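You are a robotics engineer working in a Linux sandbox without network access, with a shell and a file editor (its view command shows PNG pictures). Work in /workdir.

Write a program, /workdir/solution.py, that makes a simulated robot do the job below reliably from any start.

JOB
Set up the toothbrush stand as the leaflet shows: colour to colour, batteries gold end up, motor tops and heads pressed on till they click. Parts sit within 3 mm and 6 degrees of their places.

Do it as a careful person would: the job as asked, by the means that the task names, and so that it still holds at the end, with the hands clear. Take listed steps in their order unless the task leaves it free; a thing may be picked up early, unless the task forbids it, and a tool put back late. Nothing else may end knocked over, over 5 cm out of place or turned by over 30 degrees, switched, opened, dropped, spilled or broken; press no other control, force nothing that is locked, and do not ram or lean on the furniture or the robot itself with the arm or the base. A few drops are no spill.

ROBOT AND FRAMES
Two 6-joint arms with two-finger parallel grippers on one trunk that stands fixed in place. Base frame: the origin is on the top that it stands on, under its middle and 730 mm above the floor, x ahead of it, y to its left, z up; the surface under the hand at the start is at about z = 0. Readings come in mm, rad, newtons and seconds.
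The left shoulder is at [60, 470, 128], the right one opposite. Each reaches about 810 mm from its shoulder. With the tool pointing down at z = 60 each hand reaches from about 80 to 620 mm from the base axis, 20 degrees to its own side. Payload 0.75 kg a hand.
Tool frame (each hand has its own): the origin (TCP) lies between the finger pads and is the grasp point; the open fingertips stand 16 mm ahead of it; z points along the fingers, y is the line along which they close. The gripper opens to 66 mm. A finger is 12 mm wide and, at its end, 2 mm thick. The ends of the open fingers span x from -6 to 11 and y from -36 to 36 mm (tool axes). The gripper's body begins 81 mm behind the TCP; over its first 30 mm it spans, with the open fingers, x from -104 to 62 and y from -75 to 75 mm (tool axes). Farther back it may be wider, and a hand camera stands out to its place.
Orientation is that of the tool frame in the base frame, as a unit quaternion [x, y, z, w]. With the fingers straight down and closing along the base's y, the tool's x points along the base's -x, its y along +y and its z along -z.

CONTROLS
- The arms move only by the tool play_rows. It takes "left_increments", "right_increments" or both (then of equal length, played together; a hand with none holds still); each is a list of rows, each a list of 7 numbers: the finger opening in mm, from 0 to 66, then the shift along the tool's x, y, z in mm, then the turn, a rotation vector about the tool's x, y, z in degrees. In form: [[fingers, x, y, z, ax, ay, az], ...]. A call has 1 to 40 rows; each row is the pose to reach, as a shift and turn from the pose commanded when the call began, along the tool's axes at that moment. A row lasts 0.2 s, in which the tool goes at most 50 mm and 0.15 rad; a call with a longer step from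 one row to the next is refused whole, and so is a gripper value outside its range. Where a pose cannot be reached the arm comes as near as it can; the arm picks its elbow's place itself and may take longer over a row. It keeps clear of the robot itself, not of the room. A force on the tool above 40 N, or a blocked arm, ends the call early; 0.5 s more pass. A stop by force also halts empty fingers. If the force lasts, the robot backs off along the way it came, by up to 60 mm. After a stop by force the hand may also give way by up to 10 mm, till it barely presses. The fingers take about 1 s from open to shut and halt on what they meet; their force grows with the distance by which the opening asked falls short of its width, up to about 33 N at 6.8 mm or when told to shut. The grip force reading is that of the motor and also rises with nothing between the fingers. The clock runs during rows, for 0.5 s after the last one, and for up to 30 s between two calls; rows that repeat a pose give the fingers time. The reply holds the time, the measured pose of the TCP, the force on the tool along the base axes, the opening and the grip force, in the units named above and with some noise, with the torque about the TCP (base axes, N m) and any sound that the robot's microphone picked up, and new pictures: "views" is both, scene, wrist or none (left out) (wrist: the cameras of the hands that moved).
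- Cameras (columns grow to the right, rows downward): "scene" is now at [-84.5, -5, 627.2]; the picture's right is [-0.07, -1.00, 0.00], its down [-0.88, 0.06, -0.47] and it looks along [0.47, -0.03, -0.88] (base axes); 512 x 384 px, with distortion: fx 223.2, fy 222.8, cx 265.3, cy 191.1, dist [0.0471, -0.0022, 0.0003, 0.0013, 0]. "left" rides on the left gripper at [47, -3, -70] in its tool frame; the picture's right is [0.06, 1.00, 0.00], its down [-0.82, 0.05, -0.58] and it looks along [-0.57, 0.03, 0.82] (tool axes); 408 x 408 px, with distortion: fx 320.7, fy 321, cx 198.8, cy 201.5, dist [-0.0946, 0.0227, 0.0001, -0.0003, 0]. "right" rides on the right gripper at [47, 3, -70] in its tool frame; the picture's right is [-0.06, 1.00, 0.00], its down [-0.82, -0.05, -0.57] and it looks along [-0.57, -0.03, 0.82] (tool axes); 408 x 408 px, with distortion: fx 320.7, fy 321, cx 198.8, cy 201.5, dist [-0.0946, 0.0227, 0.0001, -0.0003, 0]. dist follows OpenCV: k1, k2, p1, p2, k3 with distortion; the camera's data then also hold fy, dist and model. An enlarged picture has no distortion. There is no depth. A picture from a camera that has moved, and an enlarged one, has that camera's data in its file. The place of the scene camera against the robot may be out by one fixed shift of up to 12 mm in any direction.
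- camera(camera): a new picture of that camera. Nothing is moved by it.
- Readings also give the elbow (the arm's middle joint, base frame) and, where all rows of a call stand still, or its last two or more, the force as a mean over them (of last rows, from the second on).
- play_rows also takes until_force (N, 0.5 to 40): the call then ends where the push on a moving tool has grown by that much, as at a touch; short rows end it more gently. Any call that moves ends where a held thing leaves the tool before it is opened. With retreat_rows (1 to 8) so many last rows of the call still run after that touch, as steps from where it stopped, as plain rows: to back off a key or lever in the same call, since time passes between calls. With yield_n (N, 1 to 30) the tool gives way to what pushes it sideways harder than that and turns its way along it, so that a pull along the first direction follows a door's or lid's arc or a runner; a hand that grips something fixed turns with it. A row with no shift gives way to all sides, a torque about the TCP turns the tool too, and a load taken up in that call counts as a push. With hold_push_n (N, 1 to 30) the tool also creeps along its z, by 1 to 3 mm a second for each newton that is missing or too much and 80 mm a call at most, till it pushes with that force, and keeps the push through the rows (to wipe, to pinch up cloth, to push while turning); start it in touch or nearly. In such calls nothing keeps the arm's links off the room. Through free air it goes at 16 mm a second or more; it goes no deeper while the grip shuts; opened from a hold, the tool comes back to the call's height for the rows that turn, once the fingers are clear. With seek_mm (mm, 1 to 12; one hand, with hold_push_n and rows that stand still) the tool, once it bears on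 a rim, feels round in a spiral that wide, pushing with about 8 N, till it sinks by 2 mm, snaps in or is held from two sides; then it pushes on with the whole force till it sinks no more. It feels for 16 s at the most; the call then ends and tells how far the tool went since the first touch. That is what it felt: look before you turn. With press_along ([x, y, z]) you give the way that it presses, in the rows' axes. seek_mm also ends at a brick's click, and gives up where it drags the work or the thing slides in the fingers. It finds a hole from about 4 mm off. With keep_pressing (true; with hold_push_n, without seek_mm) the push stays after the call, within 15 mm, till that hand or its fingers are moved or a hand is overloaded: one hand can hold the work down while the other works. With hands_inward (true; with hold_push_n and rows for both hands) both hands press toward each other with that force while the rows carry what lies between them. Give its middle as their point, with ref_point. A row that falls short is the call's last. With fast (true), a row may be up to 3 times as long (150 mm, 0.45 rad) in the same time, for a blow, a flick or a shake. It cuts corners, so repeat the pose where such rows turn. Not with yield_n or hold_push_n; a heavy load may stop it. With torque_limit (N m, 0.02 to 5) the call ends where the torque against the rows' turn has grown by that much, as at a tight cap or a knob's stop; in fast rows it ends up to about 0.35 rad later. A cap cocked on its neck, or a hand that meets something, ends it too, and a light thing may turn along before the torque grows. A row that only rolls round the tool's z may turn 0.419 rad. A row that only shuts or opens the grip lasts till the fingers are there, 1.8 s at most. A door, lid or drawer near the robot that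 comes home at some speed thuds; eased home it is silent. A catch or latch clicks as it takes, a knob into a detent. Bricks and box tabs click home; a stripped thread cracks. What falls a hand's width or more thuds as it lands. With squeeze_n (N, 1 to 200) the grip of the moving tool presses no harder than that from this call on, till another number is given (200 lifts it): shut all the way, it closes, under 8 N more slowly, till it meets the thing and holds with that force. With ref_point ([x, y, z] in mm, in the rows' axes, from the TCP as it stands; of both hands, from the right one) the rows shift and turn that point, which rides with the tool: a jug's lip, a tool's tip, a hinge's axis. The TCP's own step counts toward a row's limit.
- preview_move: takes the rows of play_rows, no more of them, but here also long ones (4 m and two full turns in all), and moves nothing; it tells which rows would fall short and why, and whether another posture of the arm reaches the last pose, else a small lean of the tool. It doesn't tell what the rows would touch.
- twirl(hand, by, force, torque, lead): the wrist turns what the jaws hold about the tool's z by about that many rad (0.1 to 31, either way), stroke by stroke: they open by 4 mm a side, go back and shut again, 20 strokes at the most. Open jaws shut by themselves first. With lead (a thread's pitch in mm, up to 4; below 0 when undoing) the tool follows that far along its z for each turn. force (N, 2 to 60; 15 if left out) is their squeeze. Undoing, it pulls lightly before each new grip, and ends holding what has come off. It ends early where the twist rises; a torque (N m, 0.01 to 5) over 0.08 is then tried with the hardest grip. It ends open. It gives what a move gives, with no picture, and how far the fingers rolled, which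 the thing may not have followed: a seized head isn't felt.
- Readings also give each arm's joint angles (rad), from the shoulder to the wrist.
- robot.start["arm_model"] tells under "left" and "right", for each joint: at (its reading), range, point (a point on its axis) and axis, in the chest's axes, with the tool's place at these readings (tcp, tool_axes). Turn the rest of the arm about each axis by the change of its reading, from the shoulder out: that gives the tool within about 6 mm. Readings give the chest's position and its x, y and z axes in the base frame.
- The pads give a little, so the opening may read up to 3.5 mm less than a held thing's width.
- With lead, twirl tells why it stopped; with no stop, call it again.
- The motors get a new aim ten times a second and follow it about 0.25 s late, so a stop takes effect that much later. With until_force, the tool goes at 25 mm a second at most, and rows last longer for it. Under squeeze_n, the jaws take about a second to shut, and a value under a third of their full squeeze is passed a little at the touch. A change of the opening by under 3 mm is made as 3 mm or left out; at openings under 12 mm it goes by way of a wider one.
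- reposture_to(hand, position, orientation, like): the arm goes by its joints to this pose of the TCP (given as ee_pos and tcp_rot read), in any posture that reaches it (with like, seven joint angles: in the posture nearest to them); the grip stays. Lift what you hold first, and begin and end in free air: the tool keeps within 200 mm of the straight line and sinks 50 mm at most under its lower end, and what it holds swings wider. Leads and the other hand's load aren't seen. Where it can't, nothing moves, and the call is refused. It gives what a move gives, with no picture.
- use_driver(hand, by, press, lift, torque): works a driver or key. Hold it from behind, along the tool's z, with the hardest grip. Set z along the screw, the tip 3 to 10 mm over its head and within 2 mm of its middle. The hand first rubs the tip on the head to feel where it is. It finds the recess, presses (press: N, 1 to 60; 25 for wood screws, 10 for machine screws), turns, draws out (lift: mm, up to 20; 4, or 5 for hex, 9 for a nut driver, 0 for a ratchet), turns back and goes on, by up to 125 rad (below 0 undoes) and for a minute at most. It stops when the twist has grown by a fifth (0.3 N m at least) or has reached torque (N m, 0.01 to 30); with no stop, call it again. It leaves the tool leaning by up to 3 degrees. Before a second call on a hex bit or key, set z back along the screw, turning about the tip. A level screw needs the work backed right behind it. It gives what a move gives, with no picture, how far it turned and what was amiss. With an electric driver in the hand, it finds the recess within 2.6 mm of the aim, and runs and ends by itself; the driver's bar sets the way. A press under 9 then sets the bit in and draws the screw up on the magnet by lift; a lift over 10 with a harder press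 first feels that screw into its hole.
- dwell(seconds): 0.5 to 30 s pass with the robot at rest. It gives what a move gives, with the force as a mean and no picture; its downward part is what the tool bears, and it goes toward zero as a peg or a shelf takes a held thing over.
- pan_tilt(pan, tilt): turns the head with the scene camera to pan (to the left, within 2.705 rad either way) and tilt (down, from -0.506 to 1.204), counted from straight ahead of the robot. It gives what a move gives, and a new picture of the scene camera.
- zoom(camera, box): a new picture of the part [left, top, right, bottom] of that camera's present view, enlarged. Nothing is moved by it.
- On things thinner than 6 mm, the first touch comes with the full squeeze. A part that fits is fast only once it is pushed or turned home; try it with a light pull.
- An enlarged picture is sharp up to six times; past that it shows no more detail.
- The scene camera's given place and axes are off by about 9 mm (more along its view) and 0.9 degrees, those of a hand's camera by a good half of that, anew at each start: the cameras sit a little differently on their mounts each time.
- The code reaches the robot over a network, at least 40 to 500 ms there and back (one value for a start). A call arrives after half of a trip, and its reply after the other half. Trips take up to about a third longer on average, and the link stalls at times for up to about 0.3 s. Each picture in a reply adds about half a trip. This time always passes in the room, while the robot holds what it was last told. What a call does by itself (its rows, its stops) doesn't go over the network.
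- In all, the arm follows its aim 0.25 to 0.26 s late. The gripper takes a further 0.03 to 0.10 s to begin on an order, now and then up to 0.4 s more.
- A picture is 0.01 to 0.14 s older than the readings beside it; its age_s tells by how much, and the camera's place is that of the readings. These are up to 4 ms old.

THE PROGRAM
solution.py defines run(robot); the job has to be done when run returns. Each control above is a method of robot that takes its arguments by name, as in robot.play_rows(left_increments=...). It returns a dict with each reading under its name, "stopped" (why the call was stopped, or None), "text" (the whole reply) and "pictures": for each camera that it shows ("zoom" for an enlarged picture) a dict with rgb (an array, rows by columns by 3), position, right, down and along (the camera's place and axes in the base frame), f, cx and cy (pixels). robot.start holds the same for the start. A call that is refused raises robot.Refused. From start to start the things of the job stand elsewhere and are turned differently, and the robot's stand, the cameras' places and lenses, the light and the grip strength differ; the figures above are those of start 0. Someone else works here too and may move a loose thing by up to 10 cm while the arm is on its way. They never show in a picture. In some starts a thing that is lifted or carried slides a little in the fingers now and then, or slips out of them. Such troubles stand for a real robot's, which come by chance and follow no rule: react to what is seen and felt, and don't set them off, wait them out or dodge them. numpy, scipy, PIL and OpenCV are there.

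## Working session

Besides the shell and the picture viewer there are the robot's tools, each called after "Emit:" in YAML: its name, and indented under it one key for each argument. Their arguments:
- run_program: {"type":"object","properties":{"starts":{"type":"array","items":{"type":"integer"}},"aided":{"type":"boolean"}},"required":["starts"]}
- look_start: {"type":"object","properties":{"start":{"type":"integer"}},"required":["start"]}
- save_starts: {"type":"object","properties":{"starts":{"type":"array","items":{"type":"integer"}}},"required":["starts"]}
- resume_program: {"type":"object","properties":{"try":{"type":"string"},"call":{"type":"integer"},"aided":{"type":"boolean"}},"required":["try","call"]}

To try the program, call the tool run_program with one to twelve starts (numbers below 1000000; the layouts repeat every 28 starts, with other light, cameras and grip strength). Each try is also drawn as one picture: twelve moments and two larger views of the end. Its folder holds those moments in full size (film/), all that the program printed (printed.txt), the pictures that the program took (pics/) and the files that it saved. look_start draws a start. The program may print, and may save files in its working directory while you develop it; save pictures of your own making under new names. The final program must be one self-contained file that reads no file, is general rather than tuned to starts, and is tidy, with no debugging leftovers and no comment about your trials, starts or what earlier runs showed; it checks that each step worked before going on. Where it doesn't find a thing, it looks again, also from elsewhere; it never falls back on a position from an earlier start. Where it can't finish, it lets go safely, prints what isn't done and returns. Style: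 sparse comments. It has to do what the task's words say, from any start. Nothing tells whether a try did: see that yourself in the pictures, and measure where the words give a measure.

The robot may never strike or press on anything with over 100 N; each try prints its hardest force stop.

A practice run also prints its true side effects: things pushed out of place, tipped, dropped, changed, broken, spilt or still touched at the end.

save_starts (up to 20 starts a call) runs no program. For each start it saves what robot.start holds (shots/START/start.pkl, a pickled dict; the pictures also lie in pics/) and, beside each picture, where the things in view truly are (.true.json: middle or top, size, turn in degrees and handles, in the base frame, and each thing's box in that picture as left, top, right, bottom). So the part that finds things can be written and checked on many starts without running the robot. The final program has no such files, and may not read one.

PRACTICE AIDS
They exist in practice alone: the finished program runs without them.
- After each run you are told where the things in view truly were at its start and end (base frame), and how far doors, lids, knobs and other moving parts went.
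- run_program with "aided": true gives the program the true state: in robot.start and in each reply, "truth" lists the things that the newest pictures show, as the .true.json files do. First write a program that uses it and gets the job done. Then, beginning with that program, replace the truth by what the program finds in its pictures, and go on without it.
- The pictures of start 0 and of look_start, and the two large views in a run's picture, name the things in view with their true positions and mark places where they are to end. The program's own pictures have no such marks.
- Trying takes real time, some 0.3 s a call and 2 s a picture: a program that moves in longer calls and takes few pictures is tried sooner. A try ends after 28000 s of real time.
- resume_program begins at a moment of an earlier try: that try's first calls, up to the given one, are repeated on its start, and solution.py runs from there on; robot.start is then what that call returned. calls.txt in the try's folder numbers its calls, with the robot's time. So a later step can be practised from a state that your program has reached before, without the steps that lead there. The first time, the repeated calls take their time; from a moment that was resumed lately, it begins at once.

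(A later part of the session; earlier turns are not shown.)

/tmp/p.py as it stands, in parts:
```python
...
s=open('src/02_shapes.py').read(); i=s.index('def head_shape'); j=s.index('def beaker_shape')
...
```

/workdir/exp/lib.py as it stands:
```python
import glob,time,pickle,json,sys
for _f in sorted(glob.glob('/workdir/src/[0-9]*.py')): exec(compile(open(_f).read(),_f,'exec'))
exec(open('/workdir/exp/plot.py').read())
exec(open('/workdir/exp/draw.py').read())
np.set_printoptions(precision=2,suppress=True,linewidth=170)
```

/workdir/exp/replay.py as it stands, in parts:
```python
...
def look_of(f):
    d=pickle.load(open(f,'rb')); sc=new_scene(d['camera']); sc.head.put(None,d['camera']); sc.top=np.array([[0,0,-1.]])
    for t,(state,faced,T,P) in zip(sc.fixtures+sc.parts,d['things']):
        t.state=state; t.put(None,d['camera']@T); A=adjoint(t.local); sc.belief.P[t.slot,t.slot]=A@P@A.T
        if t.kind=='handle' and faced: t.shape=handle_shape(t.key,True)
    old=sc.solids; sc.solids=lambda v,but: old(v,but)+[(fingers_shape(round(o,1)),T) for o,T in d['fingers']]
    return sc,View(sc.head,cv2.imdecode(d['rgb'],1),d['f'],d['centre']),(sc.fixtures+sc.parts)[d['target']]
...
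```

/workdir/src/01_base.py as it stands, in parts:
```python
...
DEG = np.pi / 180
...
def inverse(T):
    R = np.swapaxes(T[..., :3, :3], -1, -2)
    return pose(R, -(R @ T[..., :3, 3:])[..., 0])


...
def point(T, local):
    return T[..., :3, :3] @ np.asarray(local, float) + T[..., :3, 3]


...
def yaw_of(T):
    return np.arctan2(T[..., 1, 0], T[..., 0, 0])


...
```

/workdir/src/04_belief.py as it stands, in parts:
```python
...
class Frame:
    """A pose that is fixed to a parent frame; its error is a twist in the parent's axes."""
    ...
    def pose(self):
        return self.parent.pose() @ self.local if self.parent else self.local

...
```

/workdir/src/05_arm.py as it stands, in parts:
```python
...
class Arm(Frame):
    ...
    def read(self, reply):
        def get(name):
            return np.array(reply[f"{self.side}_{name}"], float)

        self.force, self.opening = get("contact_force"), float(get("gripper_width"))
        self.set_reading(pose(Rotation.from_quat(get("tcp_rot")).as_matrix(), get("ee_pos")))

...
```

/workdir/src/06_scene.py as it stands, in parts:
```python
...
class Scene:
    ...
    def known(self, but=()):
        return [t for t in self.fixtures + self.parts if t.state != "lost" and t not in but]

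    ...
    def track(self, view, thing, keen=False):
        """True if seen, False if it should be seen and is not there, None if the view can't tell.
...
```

Emit:
resume_program:
  try: "016_start0"
  call: 514

```text
start 0: the program ran to its end; ended at 1292 s after 158 calls; force stops 0; side effects: none; picture: runs/018_start0/film.png
truly, at the start (base frame, mm): red brush handle middle [258.0, 306.0, 47.0], turned 178.0 degrees; black brush battery middle [202.0, 382.0, 7.0], turned -1.0 degrees; yellow brush handle middle [331.0, 290.0, 47.0], turned -147.0 degrees; black brush battery middle [275.0, 260.0, 33.0], turned -32.0 degrees; green brush handle middle [213.0, 186.0, 47.0], turned 67.0 degrees; black brush battery middle [325.0, 330.0, 33.0], turned 66.0 degrees; blue brush handle middle [292.0, 205.0, 47.0], turned -122.0 degrees; black brush battery middle [249.0, 123.0, 25.0], turned 148.0 degrees; orange rinse beaker middle [355.0, 210.0, 46.0], turned -90.0 degrees; teal toothpaste tube middle [291.0, -271.0, 63.0], turned 25.0 degrees; red motor top middle [404.0, -286.0, 13.0], turned -48.0 degrees; red brush head middle [199.0, -362.0, 41.0], turned -93.0 degrees; yellow motor top middle [330.0, -143.0, 13.0], turned 106.0 degrees; yellow brush head middle [201.0, -308.0, 41.0], turned -93.0 degrees; green motor top middle [402.0, -168.0, 13.0], turned 104.0 degrees; green brush head middle [204.0, -254.0, 41.0], turned -93.0 degrees
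truly, at the end (base frame, mm): red brush handle middle [241.0, 61.0, 55.0], turned -106.0 degrees; black brush battery middle [242.0, -101.0, 83.0], turned 112.0 degrees; yellow brush handle middle [241.0, 7.0, 55.0], turned -91.0 degrees; green brush handle middle [241.0, -47.0, 55.0], turned -92.0 degrees; black brush battery middle [242.0, 7.0, 83.0], turned 77.0 degrees; blue brush handle middle [241.0, -101.0, 55.0], turned -89.0 degrees; orange rinse beaker middle [302.0, 34.0, 54.0], turned -93.0 degrees; teal toothpaste tube middle [303.0, -73.0, 71.0], turned -84.0 degrees; red motor top middle [241.0, 61.0, 124.0], turned -160.0 degrees; red brush head middle [239.0, 61.0, 171.0], turned -87.0 degrees; yellow motor top middle [241.0, 7.0, 124.0], turned 175.0 degrees; yellow brush head middle [240.0, 7.0, 171.0], turned -90.0 degrees; green motor top middle [241.0, -47.0, 124.0], turned 11.0 degrees; green brush head middle [239.0, -47.0, 171.0], turned -90.0 degrees; blue motor top middle [241.0, -101.0, 124.0], turned 70.0 degrees; blue brush head middle [240.0, -101.0, 171.0], turned -91.0 degrees
```

```bash
cd /workdir; grep -v ' v[0-9]* True.*cam [0-2]\.' runs/018_start0/dbg.txt | sed 's/  */ /g' | cut -c1-170
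```

```text
514 ===== red handle 395s
514 plan red handle cost 1.0 left tilt 0 at 65 room 6.7
517 plan red handle cost 0.9 left tilt 15 at 65 room 6.9
519 v178 None d [-0. 0.3 0.1 0.1 -0.1 -0. ] cam 0.3 n3
519 plan red handle cost 0.9 left tilt 15 at 65 room 6.9
521 v179 None d [-0.1 0.6 0.5 -0. 0. -0. ] cam 0.9 n2
521 TROUBLE the red handle cannot be made out
535 LOST yellow head
535 survey 180 missing []
535 ===== red handle 418s
535 plan red handle cost 1.0 left tilt 0 at 65 room 6.7
537 plan red handle cost 1.0 left tilt 0 at 65 room 6.7
539 v182 None d [ 0.4 0.3 -0.3 0.1 -0.1 0. ] cam 0.4 n1 GONE beaker
541 v183 None d [-0.2 0.2 -0.3 0.1 -0. -0. ] cam 0.4 n1
541 at grasp [-0.2 -0. 0.1 0. 0. -0. ]
542 closed 24.2 want 26.0 33.1
544 twisted -3.7954860030869253
546 twisted -2.5858116227216077
548 twisted -2.181730778579596
551 SET red handle [ 0.2 -2. 0. -2.1] False
551 TWISTED red handle -2.0735697241806874
551 ===== green handle 443s
551 plan green handle cost 1.3 right tilt 0 at 65 room 6.4
554 plan green handle cost 1.2 right tilt 0 at 65 room 6.5
558 at grasp [-0.1 1.2 -0.3 -0.1 -0. 0. ]
559 closed 24.6 want 26.0 33.1
561 twisted -0.06350747825908719
564 SET green handle [ 0.3 -0.1 0.3 -0.1] False
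564 TWISTED green handle -0.05624148349608373
564 ===== blue head 463s
564 plan blue head cost 0.9 right tilt 0 at 10 room 8.3
567 plan blue head cost 0.8 right tilt 0 at 10 room 8.1
571 at grasp [ 1.1 0.1 0.5 -0.2 -0.2 0.6]
572 closed 11.9 want 11.8 33.3
574 goes to 0 [ 244. -101.3 138.7] left 0.0
578 hover [-0.6 0.4 19.4 0.1 -0. -2. ]
580 hover [-0.1 0.3 20.2 -0. -0.1 -1.1]
581 entered [ 0.4 0.8 7.9 0.2 -0.2 -0. ] [-0.5 2.2 6.2]
582 down [ 0.9 1.8 2.6 0.7 -0.4 0. ] [0.1 3.1 8.7]
583 press 6 [ 1.2 1.4 1.5 0.6 -0.5 0. ] [1. 1.2 9.6] dq [ 0. -0. 0.2 -0.2 -0.2 0.1]
584 press 10 [ 1.1 0.9 1.3 0.5 -0.6 0. ] [ 1.3 1.8 12.7] dq [ 0.1 -0. 0.3 -0.3 -0.2 0.1]
585 SOUND heard snap
585 press 14 [ 0.1 -0.4 -3.1 -0.1 -0.2 0. ] [ 0.3 2.2 12.9] dq [ 0.1 0.3 0.6 -0.2 -0.2 0.1]
588 SET blue head [ 0.1 -0.2 0.2 -1.4] True
588 ===== green head 497s
588 plan green head cost 1.3 right tilt 0 at 10 room 5.3
591 plan green head cost 0.9 right tilt 0 at 10 room 7.2
595 at grasp [-0.2 -1. -0.3 0.2 -0.1 0.5]
596 closed 11.4 want 11.8 33.1
598 goes to 0 [244.4 -47.3 138.4] left 0.0
602 hover [-0.1 -0.5 20.7 0.1 0. -0.5]
603 entered [-0.3 1.2 8.8 0.2 -0.1 -0.1] [0.3 1. 4.8]
604 down [ 0.6 2.3 2.7 0.7 -0.4 0.2] [ 1.7 6.9 10.3]
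605 press 6 [ 0.8 2.6 2.4 0.9 -0.5 0.1] [ 1.9 5. 12.5] dq [-0. -0. 0.1 0. -0.2 0.1]
606 press 10 [ 0.4 1.8 1.9 0.7 -0.3 0.2] [ 1.6 3.6 14.4] dq [-0. -0. 0.2 0.1 -0.1 -0. ]
607 SOUND heard snap
607 press 14 [ 0.1 0.8 -2.2 -0. -0.1 0.2] [-0.8 1. 13.9] dq [-0. 0.4 0.2 0. 0.1 -0. ]
610 SET green head [ 0. -0.2 0.1 -0.6] True
610 ===== yellow head 529s
610 plan yellow head cost 1.9 right tilt 0 at 10 room 7.2
613 v208 True d [ 2.5 1.3 3.7 0. -0.4 0.2] cam 3.7 n3
613 plan yellow head cost 1.9 right tilt -15 at 11 room 6.5
615 plan yellow head cost 1.9 right tilt -15 at 11 room 6.2
623 at grasp [ 0.7 -0.2 1.1 -0.1 0.4 -0.2]
624 closed 11.9 want 11.8 33.1
626 goes to 0 [244.9 7.4 138.2] left 0.4
630 hover [ 0.7 -0.1 17.6 -0.1 -0.1 0.1]
631 entered [-0.3 2. 8.6 0.4 -0. 0.1] [2.4 6.7 6. ]
632 down [ 0.7 3.3 4.4 1.2 -0.3 -0. ] [0.3 3.8 8.2]
633 press 6 [ 0.1 2.6 4.5 1.2 -0.1 -0.1] [0.5 0.9 9.6] dq [-0. -0.1 0.1 0.1 0.1 0. ]
634 press 10 [ 0.5 1.8 3.5 0.9 -0.3 0.1] [ 0.2 -0.2 11.8] dq [ 0. -0. 0.2 -0.1 0.2 -0. ]
635 SOUND heard snap
635 press 14 [-0.3 0.5 -1.1 0.3 0.1 0.1] [ 0.3 1. 15.1] dq [-0. 0.3 0.4 0. 0.3 -0.1]
638 SET yellow head [ 0.1 -0.1 0.2 0.7] True
638 ===== red head 567s
638 plan red head cost 2.7 right tilt -15 at 11 room 6.8
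641 v216 True d [ 4.1 1.1 2.7 -0.2 -0.5 0.1] cam 4.4 n4
641 plan red head cost 2.7 right tilt -15 at 11 room 6.3
645 at grasp [ 0.8 -0.2 0.8 -0.1 -0.5 0.1]
646 closed 11.9 want 11.8 33.4
648 goes to 0 [244.9 60.9 138.9] left 0.5
652 hover [ 1.4 -0.9 18.5 -0.3 -0.1 -0.4]
654 hover [ 1.3 0.3 21.3 0.2 -0.3 -0.8]
656 hover [ 1.2 -1. 18.6 -0.2 -0.1 -0.6]
658 hover [ 0.1 -1.1 18.6 -0.3 -0.1 -0.3]
660 hover [ 1.1 -1.4 19.3 -0.2 -0.1 -0.2]
662 hover [ 1.5 0.1 19.6 0.2 -0.3 -0.4]
663 entered [-1.2 1.6 8.2 0.6 0.1 -0.1] [1.4 3.3 5.1]
664 down [-0. 2.5 5. 1.1 -0.1 -0. ] [ 3.2 10.3 9.9]
665 press 6 [-0.1 2. 4.7 1.1 -0.1 -0. ] [1.6 2.9 8.6] dq [-0. -0.1 0.3 0. -0.1 -0. ]
666 press 10 [-0.6 1.2 3.5 1.1 0. -0.2] [ 2.6 7.9 13.4] dq [-0. -0.3 0.7 0. -0.3 0.1]
667 press 14 [-1.3 0. 3. 0.7 0.1 0.3] [-0.4 -0.6 13.3] dq [-0. -0.2 0.7 0.1 0.1 -0.3]
668 SOUND heard snap
668 press 18 [-0.6 -1.4 -1. 0.1 0.1 0.2] [-2.2 -4. 12.8] dq [-0. 0.1 0.8 -0.2 0.2 -0.2]
671 SET red head [0.2 0.2 0.5 3. ] True
672 ===== stand 620s
672 end stand loose [279. -19.2 22.8] tilt 0.1 yaw -90.3
672 end leaflet loose [556.7 -20.4 135.2] tilt 0.2 yaw -88.3
672 end board loose [289.7 240.4 9.9] tilt 0.0 yaw -90.3
672 end board loose [ 276.5 -287.3 11.1] tilt 0.1 yaw -93.2
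672 end beaker set [307. 34.5 53.7] tilt 0.3 yaw 89.6
672 end tube set [307.5 -72.2 69.7] tilt 1.3 yaw -86.9
672 end red handle set [244.5 61.6 55.6] tilt 0.4 yaw -91.8
672 end yellow handle set [244.6 7.9 54.9] tilt 0.4 yaw -90.6
672 end green handle set [244.2 -46.1 55.3] tilt 0.2 yaw -90.3
672 end blue handle set [ 244.1 -100.8 55.3] tilt 0.1 yaw -87.2
672 end red top set [245. 61.1 123.7] tilt 0.5 yaw -151.5
672 end yellow top set [244.9 8. 122.7] tilt 0.3 yaw -135.4
672 end green top set [244.6 -46.1 122.8] tilt 0.3 yaw -134.8
672 end blue top set [ 244.6 -100.6 123.2] tilt 0.1 yaw 47.4
672 end red head set [243.2 60.9 172.7] tilt 0.1 yaw -87.2
672 end yellow head set [242.9 7.9 171.2] tilt 0.5 yaw -90.9
672 end green head set [242.6 -46.2 171.3] tilt 0.5 yaw -91.5
672 end blue head set [ 242.6 -100.6 171.9] tilt 0.3 yaw -91.6
672 end battery set [ 244.4 -101. 83.2] tilt 0.6 yaw -268.0
672 end battery set [245.5 7.8 82.5] tilt 0.3 yaw -120.3
672 end battery set [244.9 61.6 83.4] tilt 0.4 yaw 73.2
672 end battery set [244.8 -46.4 82.9] tilt 0.0 yaw -97.6
672 time 620
```

View /workdir/runs/018_start0/film.png

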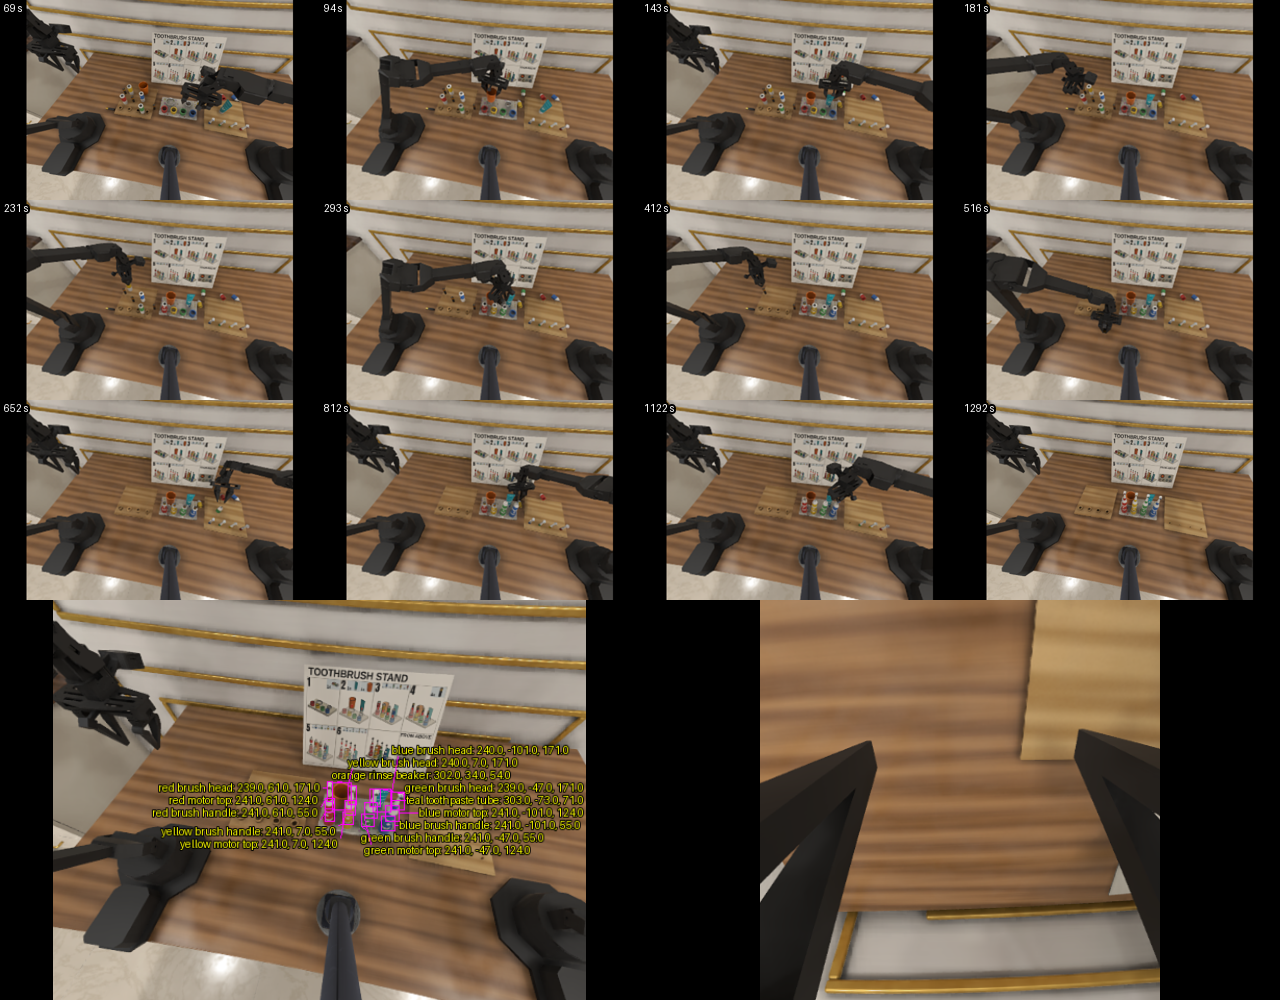

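```bash
cd /workdir; cat > /tmp/t3.py <<'E'
exec(open('/workdir/exp/replay.py').read())
import io,contextlib
DEBUG=1; rows={}
for f in sorted(glob.glob('runs/016_start0/l*.pkl'))[14:176]+sorted(glob.glob('runs/018_start0/l*.pkl')):
    sc,v,t=look_of(f)
    for th in sc.known():
        if th.state=='set' and th.kind in('handle','tube'):
            th.parent=Frame(sc.belief); th.parent.state='loose'
            before=yaw_of(th.pose())/DEG-90; b=io.StringIO()
            with contextlib.redirect_stdout(b): r=sc.track(v,th)
            o=b.getvalue().split()
            far=np.linalg.norm(point(inverse(v.camera.pose())@th.pose(),th.shape.middle)); after=yaw_of(th.pose())/DEG-90
            if o: rows.setdefault(th.name,[]).append('%s:%s(%.0f s%s sc%s o%s)'%(f[7]+'/'+f[-7:-4],o[4],before,o[6],o[8],o[10]))
            elif th.kind=='tube' and r and abs(after-before)>.25: rows.setdefault(th.name,[]).append('%s:%.1f>%.1f'%(f[7]+'/'+f[-7:-4],before,after))
for k,r in rows.items(): print(k,' '.join(r))
E
python3 /tmp/t3.py
```

```text
Traceback (most recent call last):
  File "/tmp/t3.py", line 5, in <module>
    sc,v,t=look_of(f)
           ~~~~~~~^^^
  File "<string>", line 24, in look_of
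TypeError: tuple indices must be integers or slices, not str
```

```bash
cd /workdir && wc -l src/*.py exp/*.py && cat build.py
```

```text
    94 src/01_base.py
   221 src/02_shapes.py
   276 src/03_vision.py
    78 src/04_belief.py
   126 src/05_arm.py
   425 src/06_scene.py
   206 src/07_hand.py
   323 src/08_plan.py
   491 src/09_job.py
    94 exp/ba1.py
    40 exp/base.py
    62 exp/debug.py
    14 exp/draw.py
    18 exp/e1.py
    23 exp/e2.py
    40 exp/e3.py
    12 exp/e4.py
    15 exp/e5.py
    23 exp/e6.py
    16 exp/e7.py
     4 exp/e8.py
     8 exp/e9.py
    28 exp/kin.py
     5 exp/lib.py
    33 exp/ortho.py
    22 exp/plot.py
    41 exp/replay.py
     3 exp/sub.py
    16 exp/t_find.py
    41 exp/t_finger.py
    31 exp/t_head.py
    20 exp/t_kp.py
    16 exp/t_plan.py
    33 exp/t_shape.py
    31 exp/vis0.py
  2929 total
"""python3 build.py final | python3 build.py debug [exp ...]; lines ending in #D are dev only"""
import glob,sys,re
parts=[open(f).read().strip('\n') for f in sorted(glob.glob('src/[0-9]*.py'))]
if sys.argv[1:]==['final']:
    parts=['\n'.join(l for l in p.split('\n') if not l.endswith('#D')) for p in parts]
else:
    for extra in sys.argv[1:]: parts.append(open('exp/%s.py'%extra).read().strip('\n'))
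open('solution.py','w').write('\n\n\n'.join(parts)+'\n')
```

```bash
cd /workdir && cat src/01_base.py src/02_shapes.py
```

```text
"""Sets up the toothbrush stand: beaker and tube, handles, batteries, motor tops, heads.

Every thing has a solid model whose outline is fitted to the pictures. One Kalman filter holds
the poses of the things together with the errors of the cameras and of the arms' readings.
Lengths are in mm and angles in rad.
"""
import functools
import itertools

import cv2
import numpy as np
from scipy.spatial import ConvexHull
from scipy.spatial.transform import Rotation

DEG = np.pi / 180
EX, EY, EZ = np.eye(3)


class Trouble(Exception):
    """A step did not work as planned."""


def unit(v):
    return v / np.maximum(np.linalg.norm(v, axis=-1, keepdims=True), 1e-12)


def turn(vector):
    return Rotation.from_rotvec(np.array(vector, float)).as_matrix()


def turn_of(R):
    return Rotation.from_matrix(R).as_rotvec()


def pose(R=np.eye(3), p=(0, 0, 0)):
    R, p = np.asarray(R, float), np.asarray(p, float)
    T = np.zeros(np.broadcast_shapes(R.shape[:-2], p.shape[:-1]) + (4, 4))
    T[..., :3, :3], T[..., :3, 3], T[..., 3, 3] = R, p, 1
    return T


def flat(x, y, yaw=0.0, z=0.0):
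    return pose(turn(EZ * yaw), (x, y, z))


def moved(T, by):
    return pose(T[..., :3, :3], T[..., :3, 3] + by)


def inverse(T):
    R = np.swapaxes(T[..., :3, :3], -1, -2)
    return pose(R, -(R @ T[..., :3, 3:])[..., 0])


def apply(T, points):
    return points @ np.swapaxes(T[..., :3, :3], -1, -2) + T[..., None, :3, 3]


def point(T, local):
    return T[..., :3, :3] @ np.asarray(local, float) + T[..., :3, 3]


def frame(z, x):
    """Rotation with the given z axis and with its x axis as near as may be to x."""
    z, x = np.broadcast_arrays(unit(np.asarray(z, float)), x)
    y = unit(np.cross(z, x + [1e-7, 2e-7, 3e-7]))
    return np.stack([np.cross(y, z), y, z], -1)


def adjoint(T):
    """Maps a small shift and turn in T's axes to a twist in the axes of T's parent."""
    A = np.zeros((6, 6))
    A[:3, :3] = A[3:, 3:] = T[:3, :3]
    A[:3, 3:] = np.cross(T[:3, 3], T[:3, :3].T).T
    return A


def yaw_of(T):
    return np.arctan2(T[..., 1, 0], T[..., 0, 0])


def tilt_of(T):
    return np.arccos(np.clip(T[..., 2, 2], -1, 1))


def wrap(angle, period=2 * np.pi):
    return (angle + period / 2) % period - period / 2


def spread(shift, angle):
    """Standard deviations of a pose: three shifts in mm and three turns given in degrees."""
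    return np.r_[np.broadcast_to(shift, 3), np.broadcast_to(angle, 3) * DEG]


# Solid models. A thing's z is its upright axis and its front is -x.

WOOD, BOARD, WHITE, BLACK, RED, YELLOW, GREEN, BLUE, TEAL, ORANGE, GOLD, OTHER, HOLE = range(13)
COLOURS = {"red": RED, "yellow": YELLOW, "green": GREEN, "blue": BLUE}
ROW = {"red": 81.0, "yellow": 27.0, "green": -27.0, "blue": -81.0}
SIDES = 32
AROUND = np.arange(SIDES) * 2 * np.pi / SIDES
PLATE_Z, BOARD_Z, BOARD_HALF = 14.0, 8.0, 110.0
SOCKET_X, SOCKET_Z, FLOOR_Z, BUTTON_Z = -34.0, 44.0, 16.0, 55.0
BEAKER_AT, TUBE_AT = (28.0, 54.0), (28.0, -54.0)
TUBE = np.array([(16, 14.5, 14.5), (40, 13.4, 16.2), (63, 10.6, 18), (87, 6, 19.8), (110, 0.6, 21.5)])
LEAFLET_HALF, LEAFLET_RUN, LEAFLET_Z = 212.0, 154.0, 266.0


def ring(z, rx, ry=None, at=(0, 0)):
    ry = rx if ry is None else ry
    return np.c_[at[0] + rx * np.cos(AROUND), at[1] + ry * np.sin(AROUND), np.full(SIDES, z)]


def square(z, x0, x1, y0, y1, corner=0.05):
    arc = np.linspace(0, np.pi / 2, SIDES // 4)
    middles = [(x1 - corner, y1 - corner), (x0 + corner, y1 - corner),
               (x0 + corner, y0 + corner), (x1 - corner, y0 + corner)]
    return np.vstack([np.c_[x + corner * np.cos(arc + i * np.pi / 2),
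                            y + corner * np.sin(arc + i * np.pi / 2), np.full(len(arc), z)]
                      for i, (x, y) in enumerate(middles)])


def piece(low, high, side, bottom=None, top=None):
    return low, high, [side] * SIDES + [side if bottom is None else bottom,
                                        side if top is None else top]


def lathe(profile, at=(0, 0)):
    """Pieces from rows (z, radius, colour from here up to the next row)."""
    return [piece(ring(a[0], a[1], at=at), ring(b[0], b[1], at=at), a[2])
            for a, b in zip(profile, profile[1:])]


def patch(z, radius, colour, at=(0, 0)):
    return piece(ring(z - 0.03, radius, at=at), ring(z + 0.03, radius, at=at), colour)


def sideways(x, z, ry, rz=None):
    return ring(x, ry, rz)[:, [2, 0, 1]] + [0, 0, z]


class Shape:
    """Convex pieces, each spanned by two rings, with a colour class on every face."""

    def __init__(self, pieces, blocks=(), is_round=False, pitch=None, count=900):
        self.is_round = is_round
        self.low, self.high, self.colour = (np.array(v) for v in zip(*pieces))
        self.blocks = list(blocks)
        corners = np.concatenate([self.low, self.high], 1)
        middle = (self.low + self.high) / 2
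        axis = unit(self.high.mean(1) - self.low.mean(1))[:, None]
        cap = unit(np.cross(self.low[:, 8] - self.low[:, 0], self.low[:, 16] - self.low[:, 0]))
        cap = (cap * np.sign((cap * axis[:, 0]).sum(1, keepdims=True)))[:, None]
        rise = self.high - self.low
        side = unit(np.cross(np.roll(middle, -1, 1) - middle, rise + np.roll(rise, -1, 1)))
        side *= np.sign((side * (middle - middle.mean(1, keepdims=True))).sum(2, keepdims=True))
        self.normal = np.concatenate([side, -cap, cap], 1)
        self.offset = (self.normal @ corners.transpose(0, 2, 1)).max(2)
        self.middles = corners.mean(1)
        self.radii = np.linalg.norm(corners - self.middles[:, None], axis=2).max(1)
        self.corners = corners.reshape(-1, 3)
        self.middle = (self.corners.min(0) + self.corners.max(0)) / 2
        self.radius = np.linalg.norm(self.corners - self.middle, axis=1).max()
        self.pitch = pitch or max(0.8, self.radius / 50)
        rings = np.unique(np.concatenate([self.low, self.high]).round(4), axis=0)
        self.rim, self.rim_way = self.along(rings.reshape(-1, 3),
                                            np.roll(rings, -1, 1).reshape(-1, 3))
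        self.skin = self.cover(count)

    def along(self, a, b):
        """Evenly spaced points on the segments from a to b, and their directions."""
        length = np.linalg.norm(b - a, axis=1)
        end = np.cumsum(length)
        s = np.arange(self.pitch / 2, end[-1], self.pitch)
        i = np.searchsorted(end, s)
        way = unit(b - a)[i]
        return b[i] - way * (end[i] - s)[:, None], way

    def outline(self, eye):
        """Points that may lie on an edge in a picture taken from eye, and the edges' directions."""
        facing = self.normal[:, :SIDES] @ eye > self.offset[:, :SIDES]
        change = facing != np.roll(facing, 1, 1)
        if not change.any():
            return self.rim, self.rim_way
        points, way = self.along(self.low[change], self.high[change])
        return np.vstack([self.rim, points]), np.vstack([self.rim_way, way])

    def cast(self, eye, rays):
        """For the rays that hit: their indices, the distances and the colours, farthest first."""
        to = self.middles - eye
        reach = rays @ to.T
        i, j = np.nonzero((to ** 2).sum(1) - reach ** 2 < self.radii ** 2)
        slope = np.einsum("nfk,nk->nf", self.normal[j], rays[i])
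        t = (self.offset - self.normal @ eye)[j] / np.where(np.abs(slope) < 1e-9, 1e-9, slope)
        enter = np.where(slope <= -1e-9, t, -np.inf)
        face, near = enter.argmax(1), enter.max(1)
        hit = np.nonzero((near > 0) & (near < np.where(slope > -1e-9, t, np.inf).min(1)))[0]
        hit = hit[np.argsort(-near[hit])]
        return i[hit], near[hit], self.colour[j[hit], face[hit]]

    def cover(self, count):
        """Points spread over the outside: places, normals times area, colours."""
        ends = [np.broadcast_to(r.mean(1, keepdims=True), r.shape) for r in (self.low, self.high)]
        a = np.stack([self.low, ends[0], ends[1]], 1)
        b = np.stack([self.high, self.low, self.high], 1)
        a2, b2 = np.roll(a, -1, 2), np.roll(b, -1, 2)
        area = np.cumsum(np.linalg.norm(np.cross(b2 - a, b - a2), axis=-1)) / 2
        n = np.arange(count) + 0.5
        at = np.unravel_index(np.searchsorted(area, n / count * area[-1]), a.shape[:3])
        u, v = (n * 0.7549 % 1)[:, None], (n * 0.5698 % 1)[:, None]
        v = np.where(at[1][:, None] > 0, np.sqrt(v), v)
        places = (a[at] * (1 - u) + a2[at] * u) * (1 - v) + (b[at] * (1 - u) + b2[at] * u) * v
        face = at[0], np.where(at[1] > 0, SIDES - 1 + at[1], at[2])
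        normals = self.normal[face]
        depth = self.normal @ (places + 0.02 * normals).T - self.offset[..., None]
        depth[at[0], 0, np.arange(count)] = 1
        bare = depth.max(1).min(0) > 0
        return places[bare], normals[bare] * area[-1] / count, self.colour[face][bare]


def post(z0, z1, r0, r1=None, at=(0, 0)):
    """An upright cone as an obstacle."""
    return "post", np.array([at[0], at[1], (z0 + z1) / 2]), (r0, r0 if r1 is None else r1, z1 - z0)


def box(x0, x1, y0, y1, z0, z1):
    return "box", np.array([x0 + x1, y0 + y1, z0 + z1]) / 2, np.array([x1 - x0, y1 - y0, z1 - z0]) / 2


def handle_shape(colour, with_button=False):
    body = lathe([(0, 12.3, WHITE), (0.8, 13.1, WHITE), (33, 13.2, colour), (69.3, 13.2, WHITE),
                  (77.3, 13, WHITE), (78, 12.3)])
    button = [piece(sideways(-14.3, BUTTON_Z, 3, 4), sideways(-12.2, BUTTON_Z, 5.5, 7.5), OTHER)]
    return Shape(body + [patch(78, 8, OTHER)] + button * with_button, [post(0, 78, 13)],
                 not with_button)


def battery_shape():
    return Shape(lathe([(0, 6.4, BLACK), (0.6, 7, BLACK), (36, 7.1, GOLD), (48.3, 7.2, BLACK), (49, 6.5)])
                 + lathe([(49, 2.7, OTHER), (50.3, 2.7)]) + [patch(0, 5, OTHER)],
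                 [post(0, 50, 7)], True)


def top_shape(colour):
    body = lathe([(0, 12.5, colour), (0.8, 13.2, colour), (28.8, 13.2, WHITE), (38.3, 11.2, WHITE),
                  (45, 7.6)])
    return Shape(body + lathe([(45, 2.1, WHITE), (59, 2.1)]) + [patch(0, 8, OTHER)],
                 [post(0, 34, 13), post(34, 45, 12.5, 8), post(45, 59, 2)], True)


def head_shape(colour):
    neck = lathe([(0, 6.35, colour), (17.5, 6.8, WHITE), (35.3, 4.4, WHITE), (55, 3.45)])
    brush = [piece(sideways(-2.1, 59.9, 6.85), sideways(3.2, 59.9, 6.85), WHITE),
             piece(sideways(-10.35, 59.9, 5.95), sideways(-2.1, 59.9, 5.95), WHITE, OTHER)]
    return Shape(neck + brush,
                 [post(0, 17, 6.5), post(17, 53, 6.5, 3.3), box(-10.5, 3.3, -6.7, 6.7, 53, 67)])


def beaker_shape():
    return Shape(lathe([(0, 24, ORANGE), (75, 28)]) + [patch(75, 25.6, HOLE)], [post(0, 75, 24, 28)], True)


def tube_shape():
    body = [piece(ring(*a), ring(*b), TEAL) for a, b in zip(TUBE, TUBE[1:])]
    return Shape(lathe([(0, 14, WHITE), (16, 14)]) + body,
                 [post(0, 45, 14.5, 16), box(-12.5, 12.5, -18, 18, 45, 66),
                  box(-9.5, 9.5, -19.5, 19.5, 66, 84), box(-6, 6, -21, 21, 84, 98),
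                  box(-3.5, 3.5, -21.5, 21.5, 98, 110)])


def stand_shape():
    def plate(z, inset):
        return square(z, -62.5 + inset, 62.5 - inset, -110 + inset, 110 - inset, 4 - inset)

    pieces = [piece(plate(0, 0), plate(PLATE_Z - 1.5, 0), WHITE),
              piece(plate(PLATE_Z - 1.5, 0), plate(PLATE_Z, 1.5), WHITE)]
    blocks = [box(-62.5, 62.5, -110, 110, 0, PLATE_Z)]
    cups = [((SOCKET_X, ROW[name]), 18.2, SOCKET_Z, colour) for name, colour in COLOURS.items()]
    for at, radius, z, colour in cups + [(BEAKER_AT, 28.6, 24, OTHER), (TUBE_AT, 18.5, 32, OTHER)]:
        pieces += lathe([(PLATE_Z, radius, colour), (z, radius)], at)
        pieces.append(patch(z, radius - 4.5, OTHER, at))
        blocks.append(post(PLATE_Z, z, radius, at=at))
    return Shape(pieces, blocks, pitch=1.6, count=2400)


def board_shape(radius, z):
    """A parts board with its row of holders or pins."""
    h, row = BOARD_HALF, [(-68, y * 55 / 54) for y in ROW.values()]
    return Shape([piece(square(0, -h, h, -h, h), square(BOARD_Z, -h, h, -h, h), BOARD)]
                 + [lathe([(BOARD_Z, radius, OTHER), (z, radius)], at)[0] for at in row],
                 [box(-h, h, -h, h, 0, BOARD_Z)] + [post(BOARD_Z, z, radius, at=at) for at in row])


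def leaflet_shape():
    h, run = LEAFLET_HALF, LEAFLET_RUN
    return Shape([piece(square(0, 0, run + 26, -h, h), square(LEAFLET_Z, run - 1, run + 1, -h, h),
                        WHITE)], [("tent", np.array([run, 0, 0]), (run, h, LEAFLET_Z))])


FINGER = np.array([(16, -1.4, 8.5, -0.1, 1.7), (-36, -20.2, 19.3, 5.15, 23.3),
                   (-50, -26, 27, 6.3, 40), (-80, -26, 27, 6.3, 60)])


@functools.lru_cache(8)
def fingers_shape(opening):
    """Both fingers in the tool frame, from rows (z, x0, x1, inner face, outer face)."""
    pieces = []
    for side in (1, -1):
        rings = [square(z, x0, x1, *sorted([side * (opening / 2 + a), side * (opening / 2 + b)]))
                 for z, x0, x1, a, b in FINGER]
        pieces += [piece(low, high, OTHER if i else BLACK)
                   for i, (high, low) in enumerate(zip(rings, rings[1:]))]
    return Shape(pieces, pitch=1.0)
```

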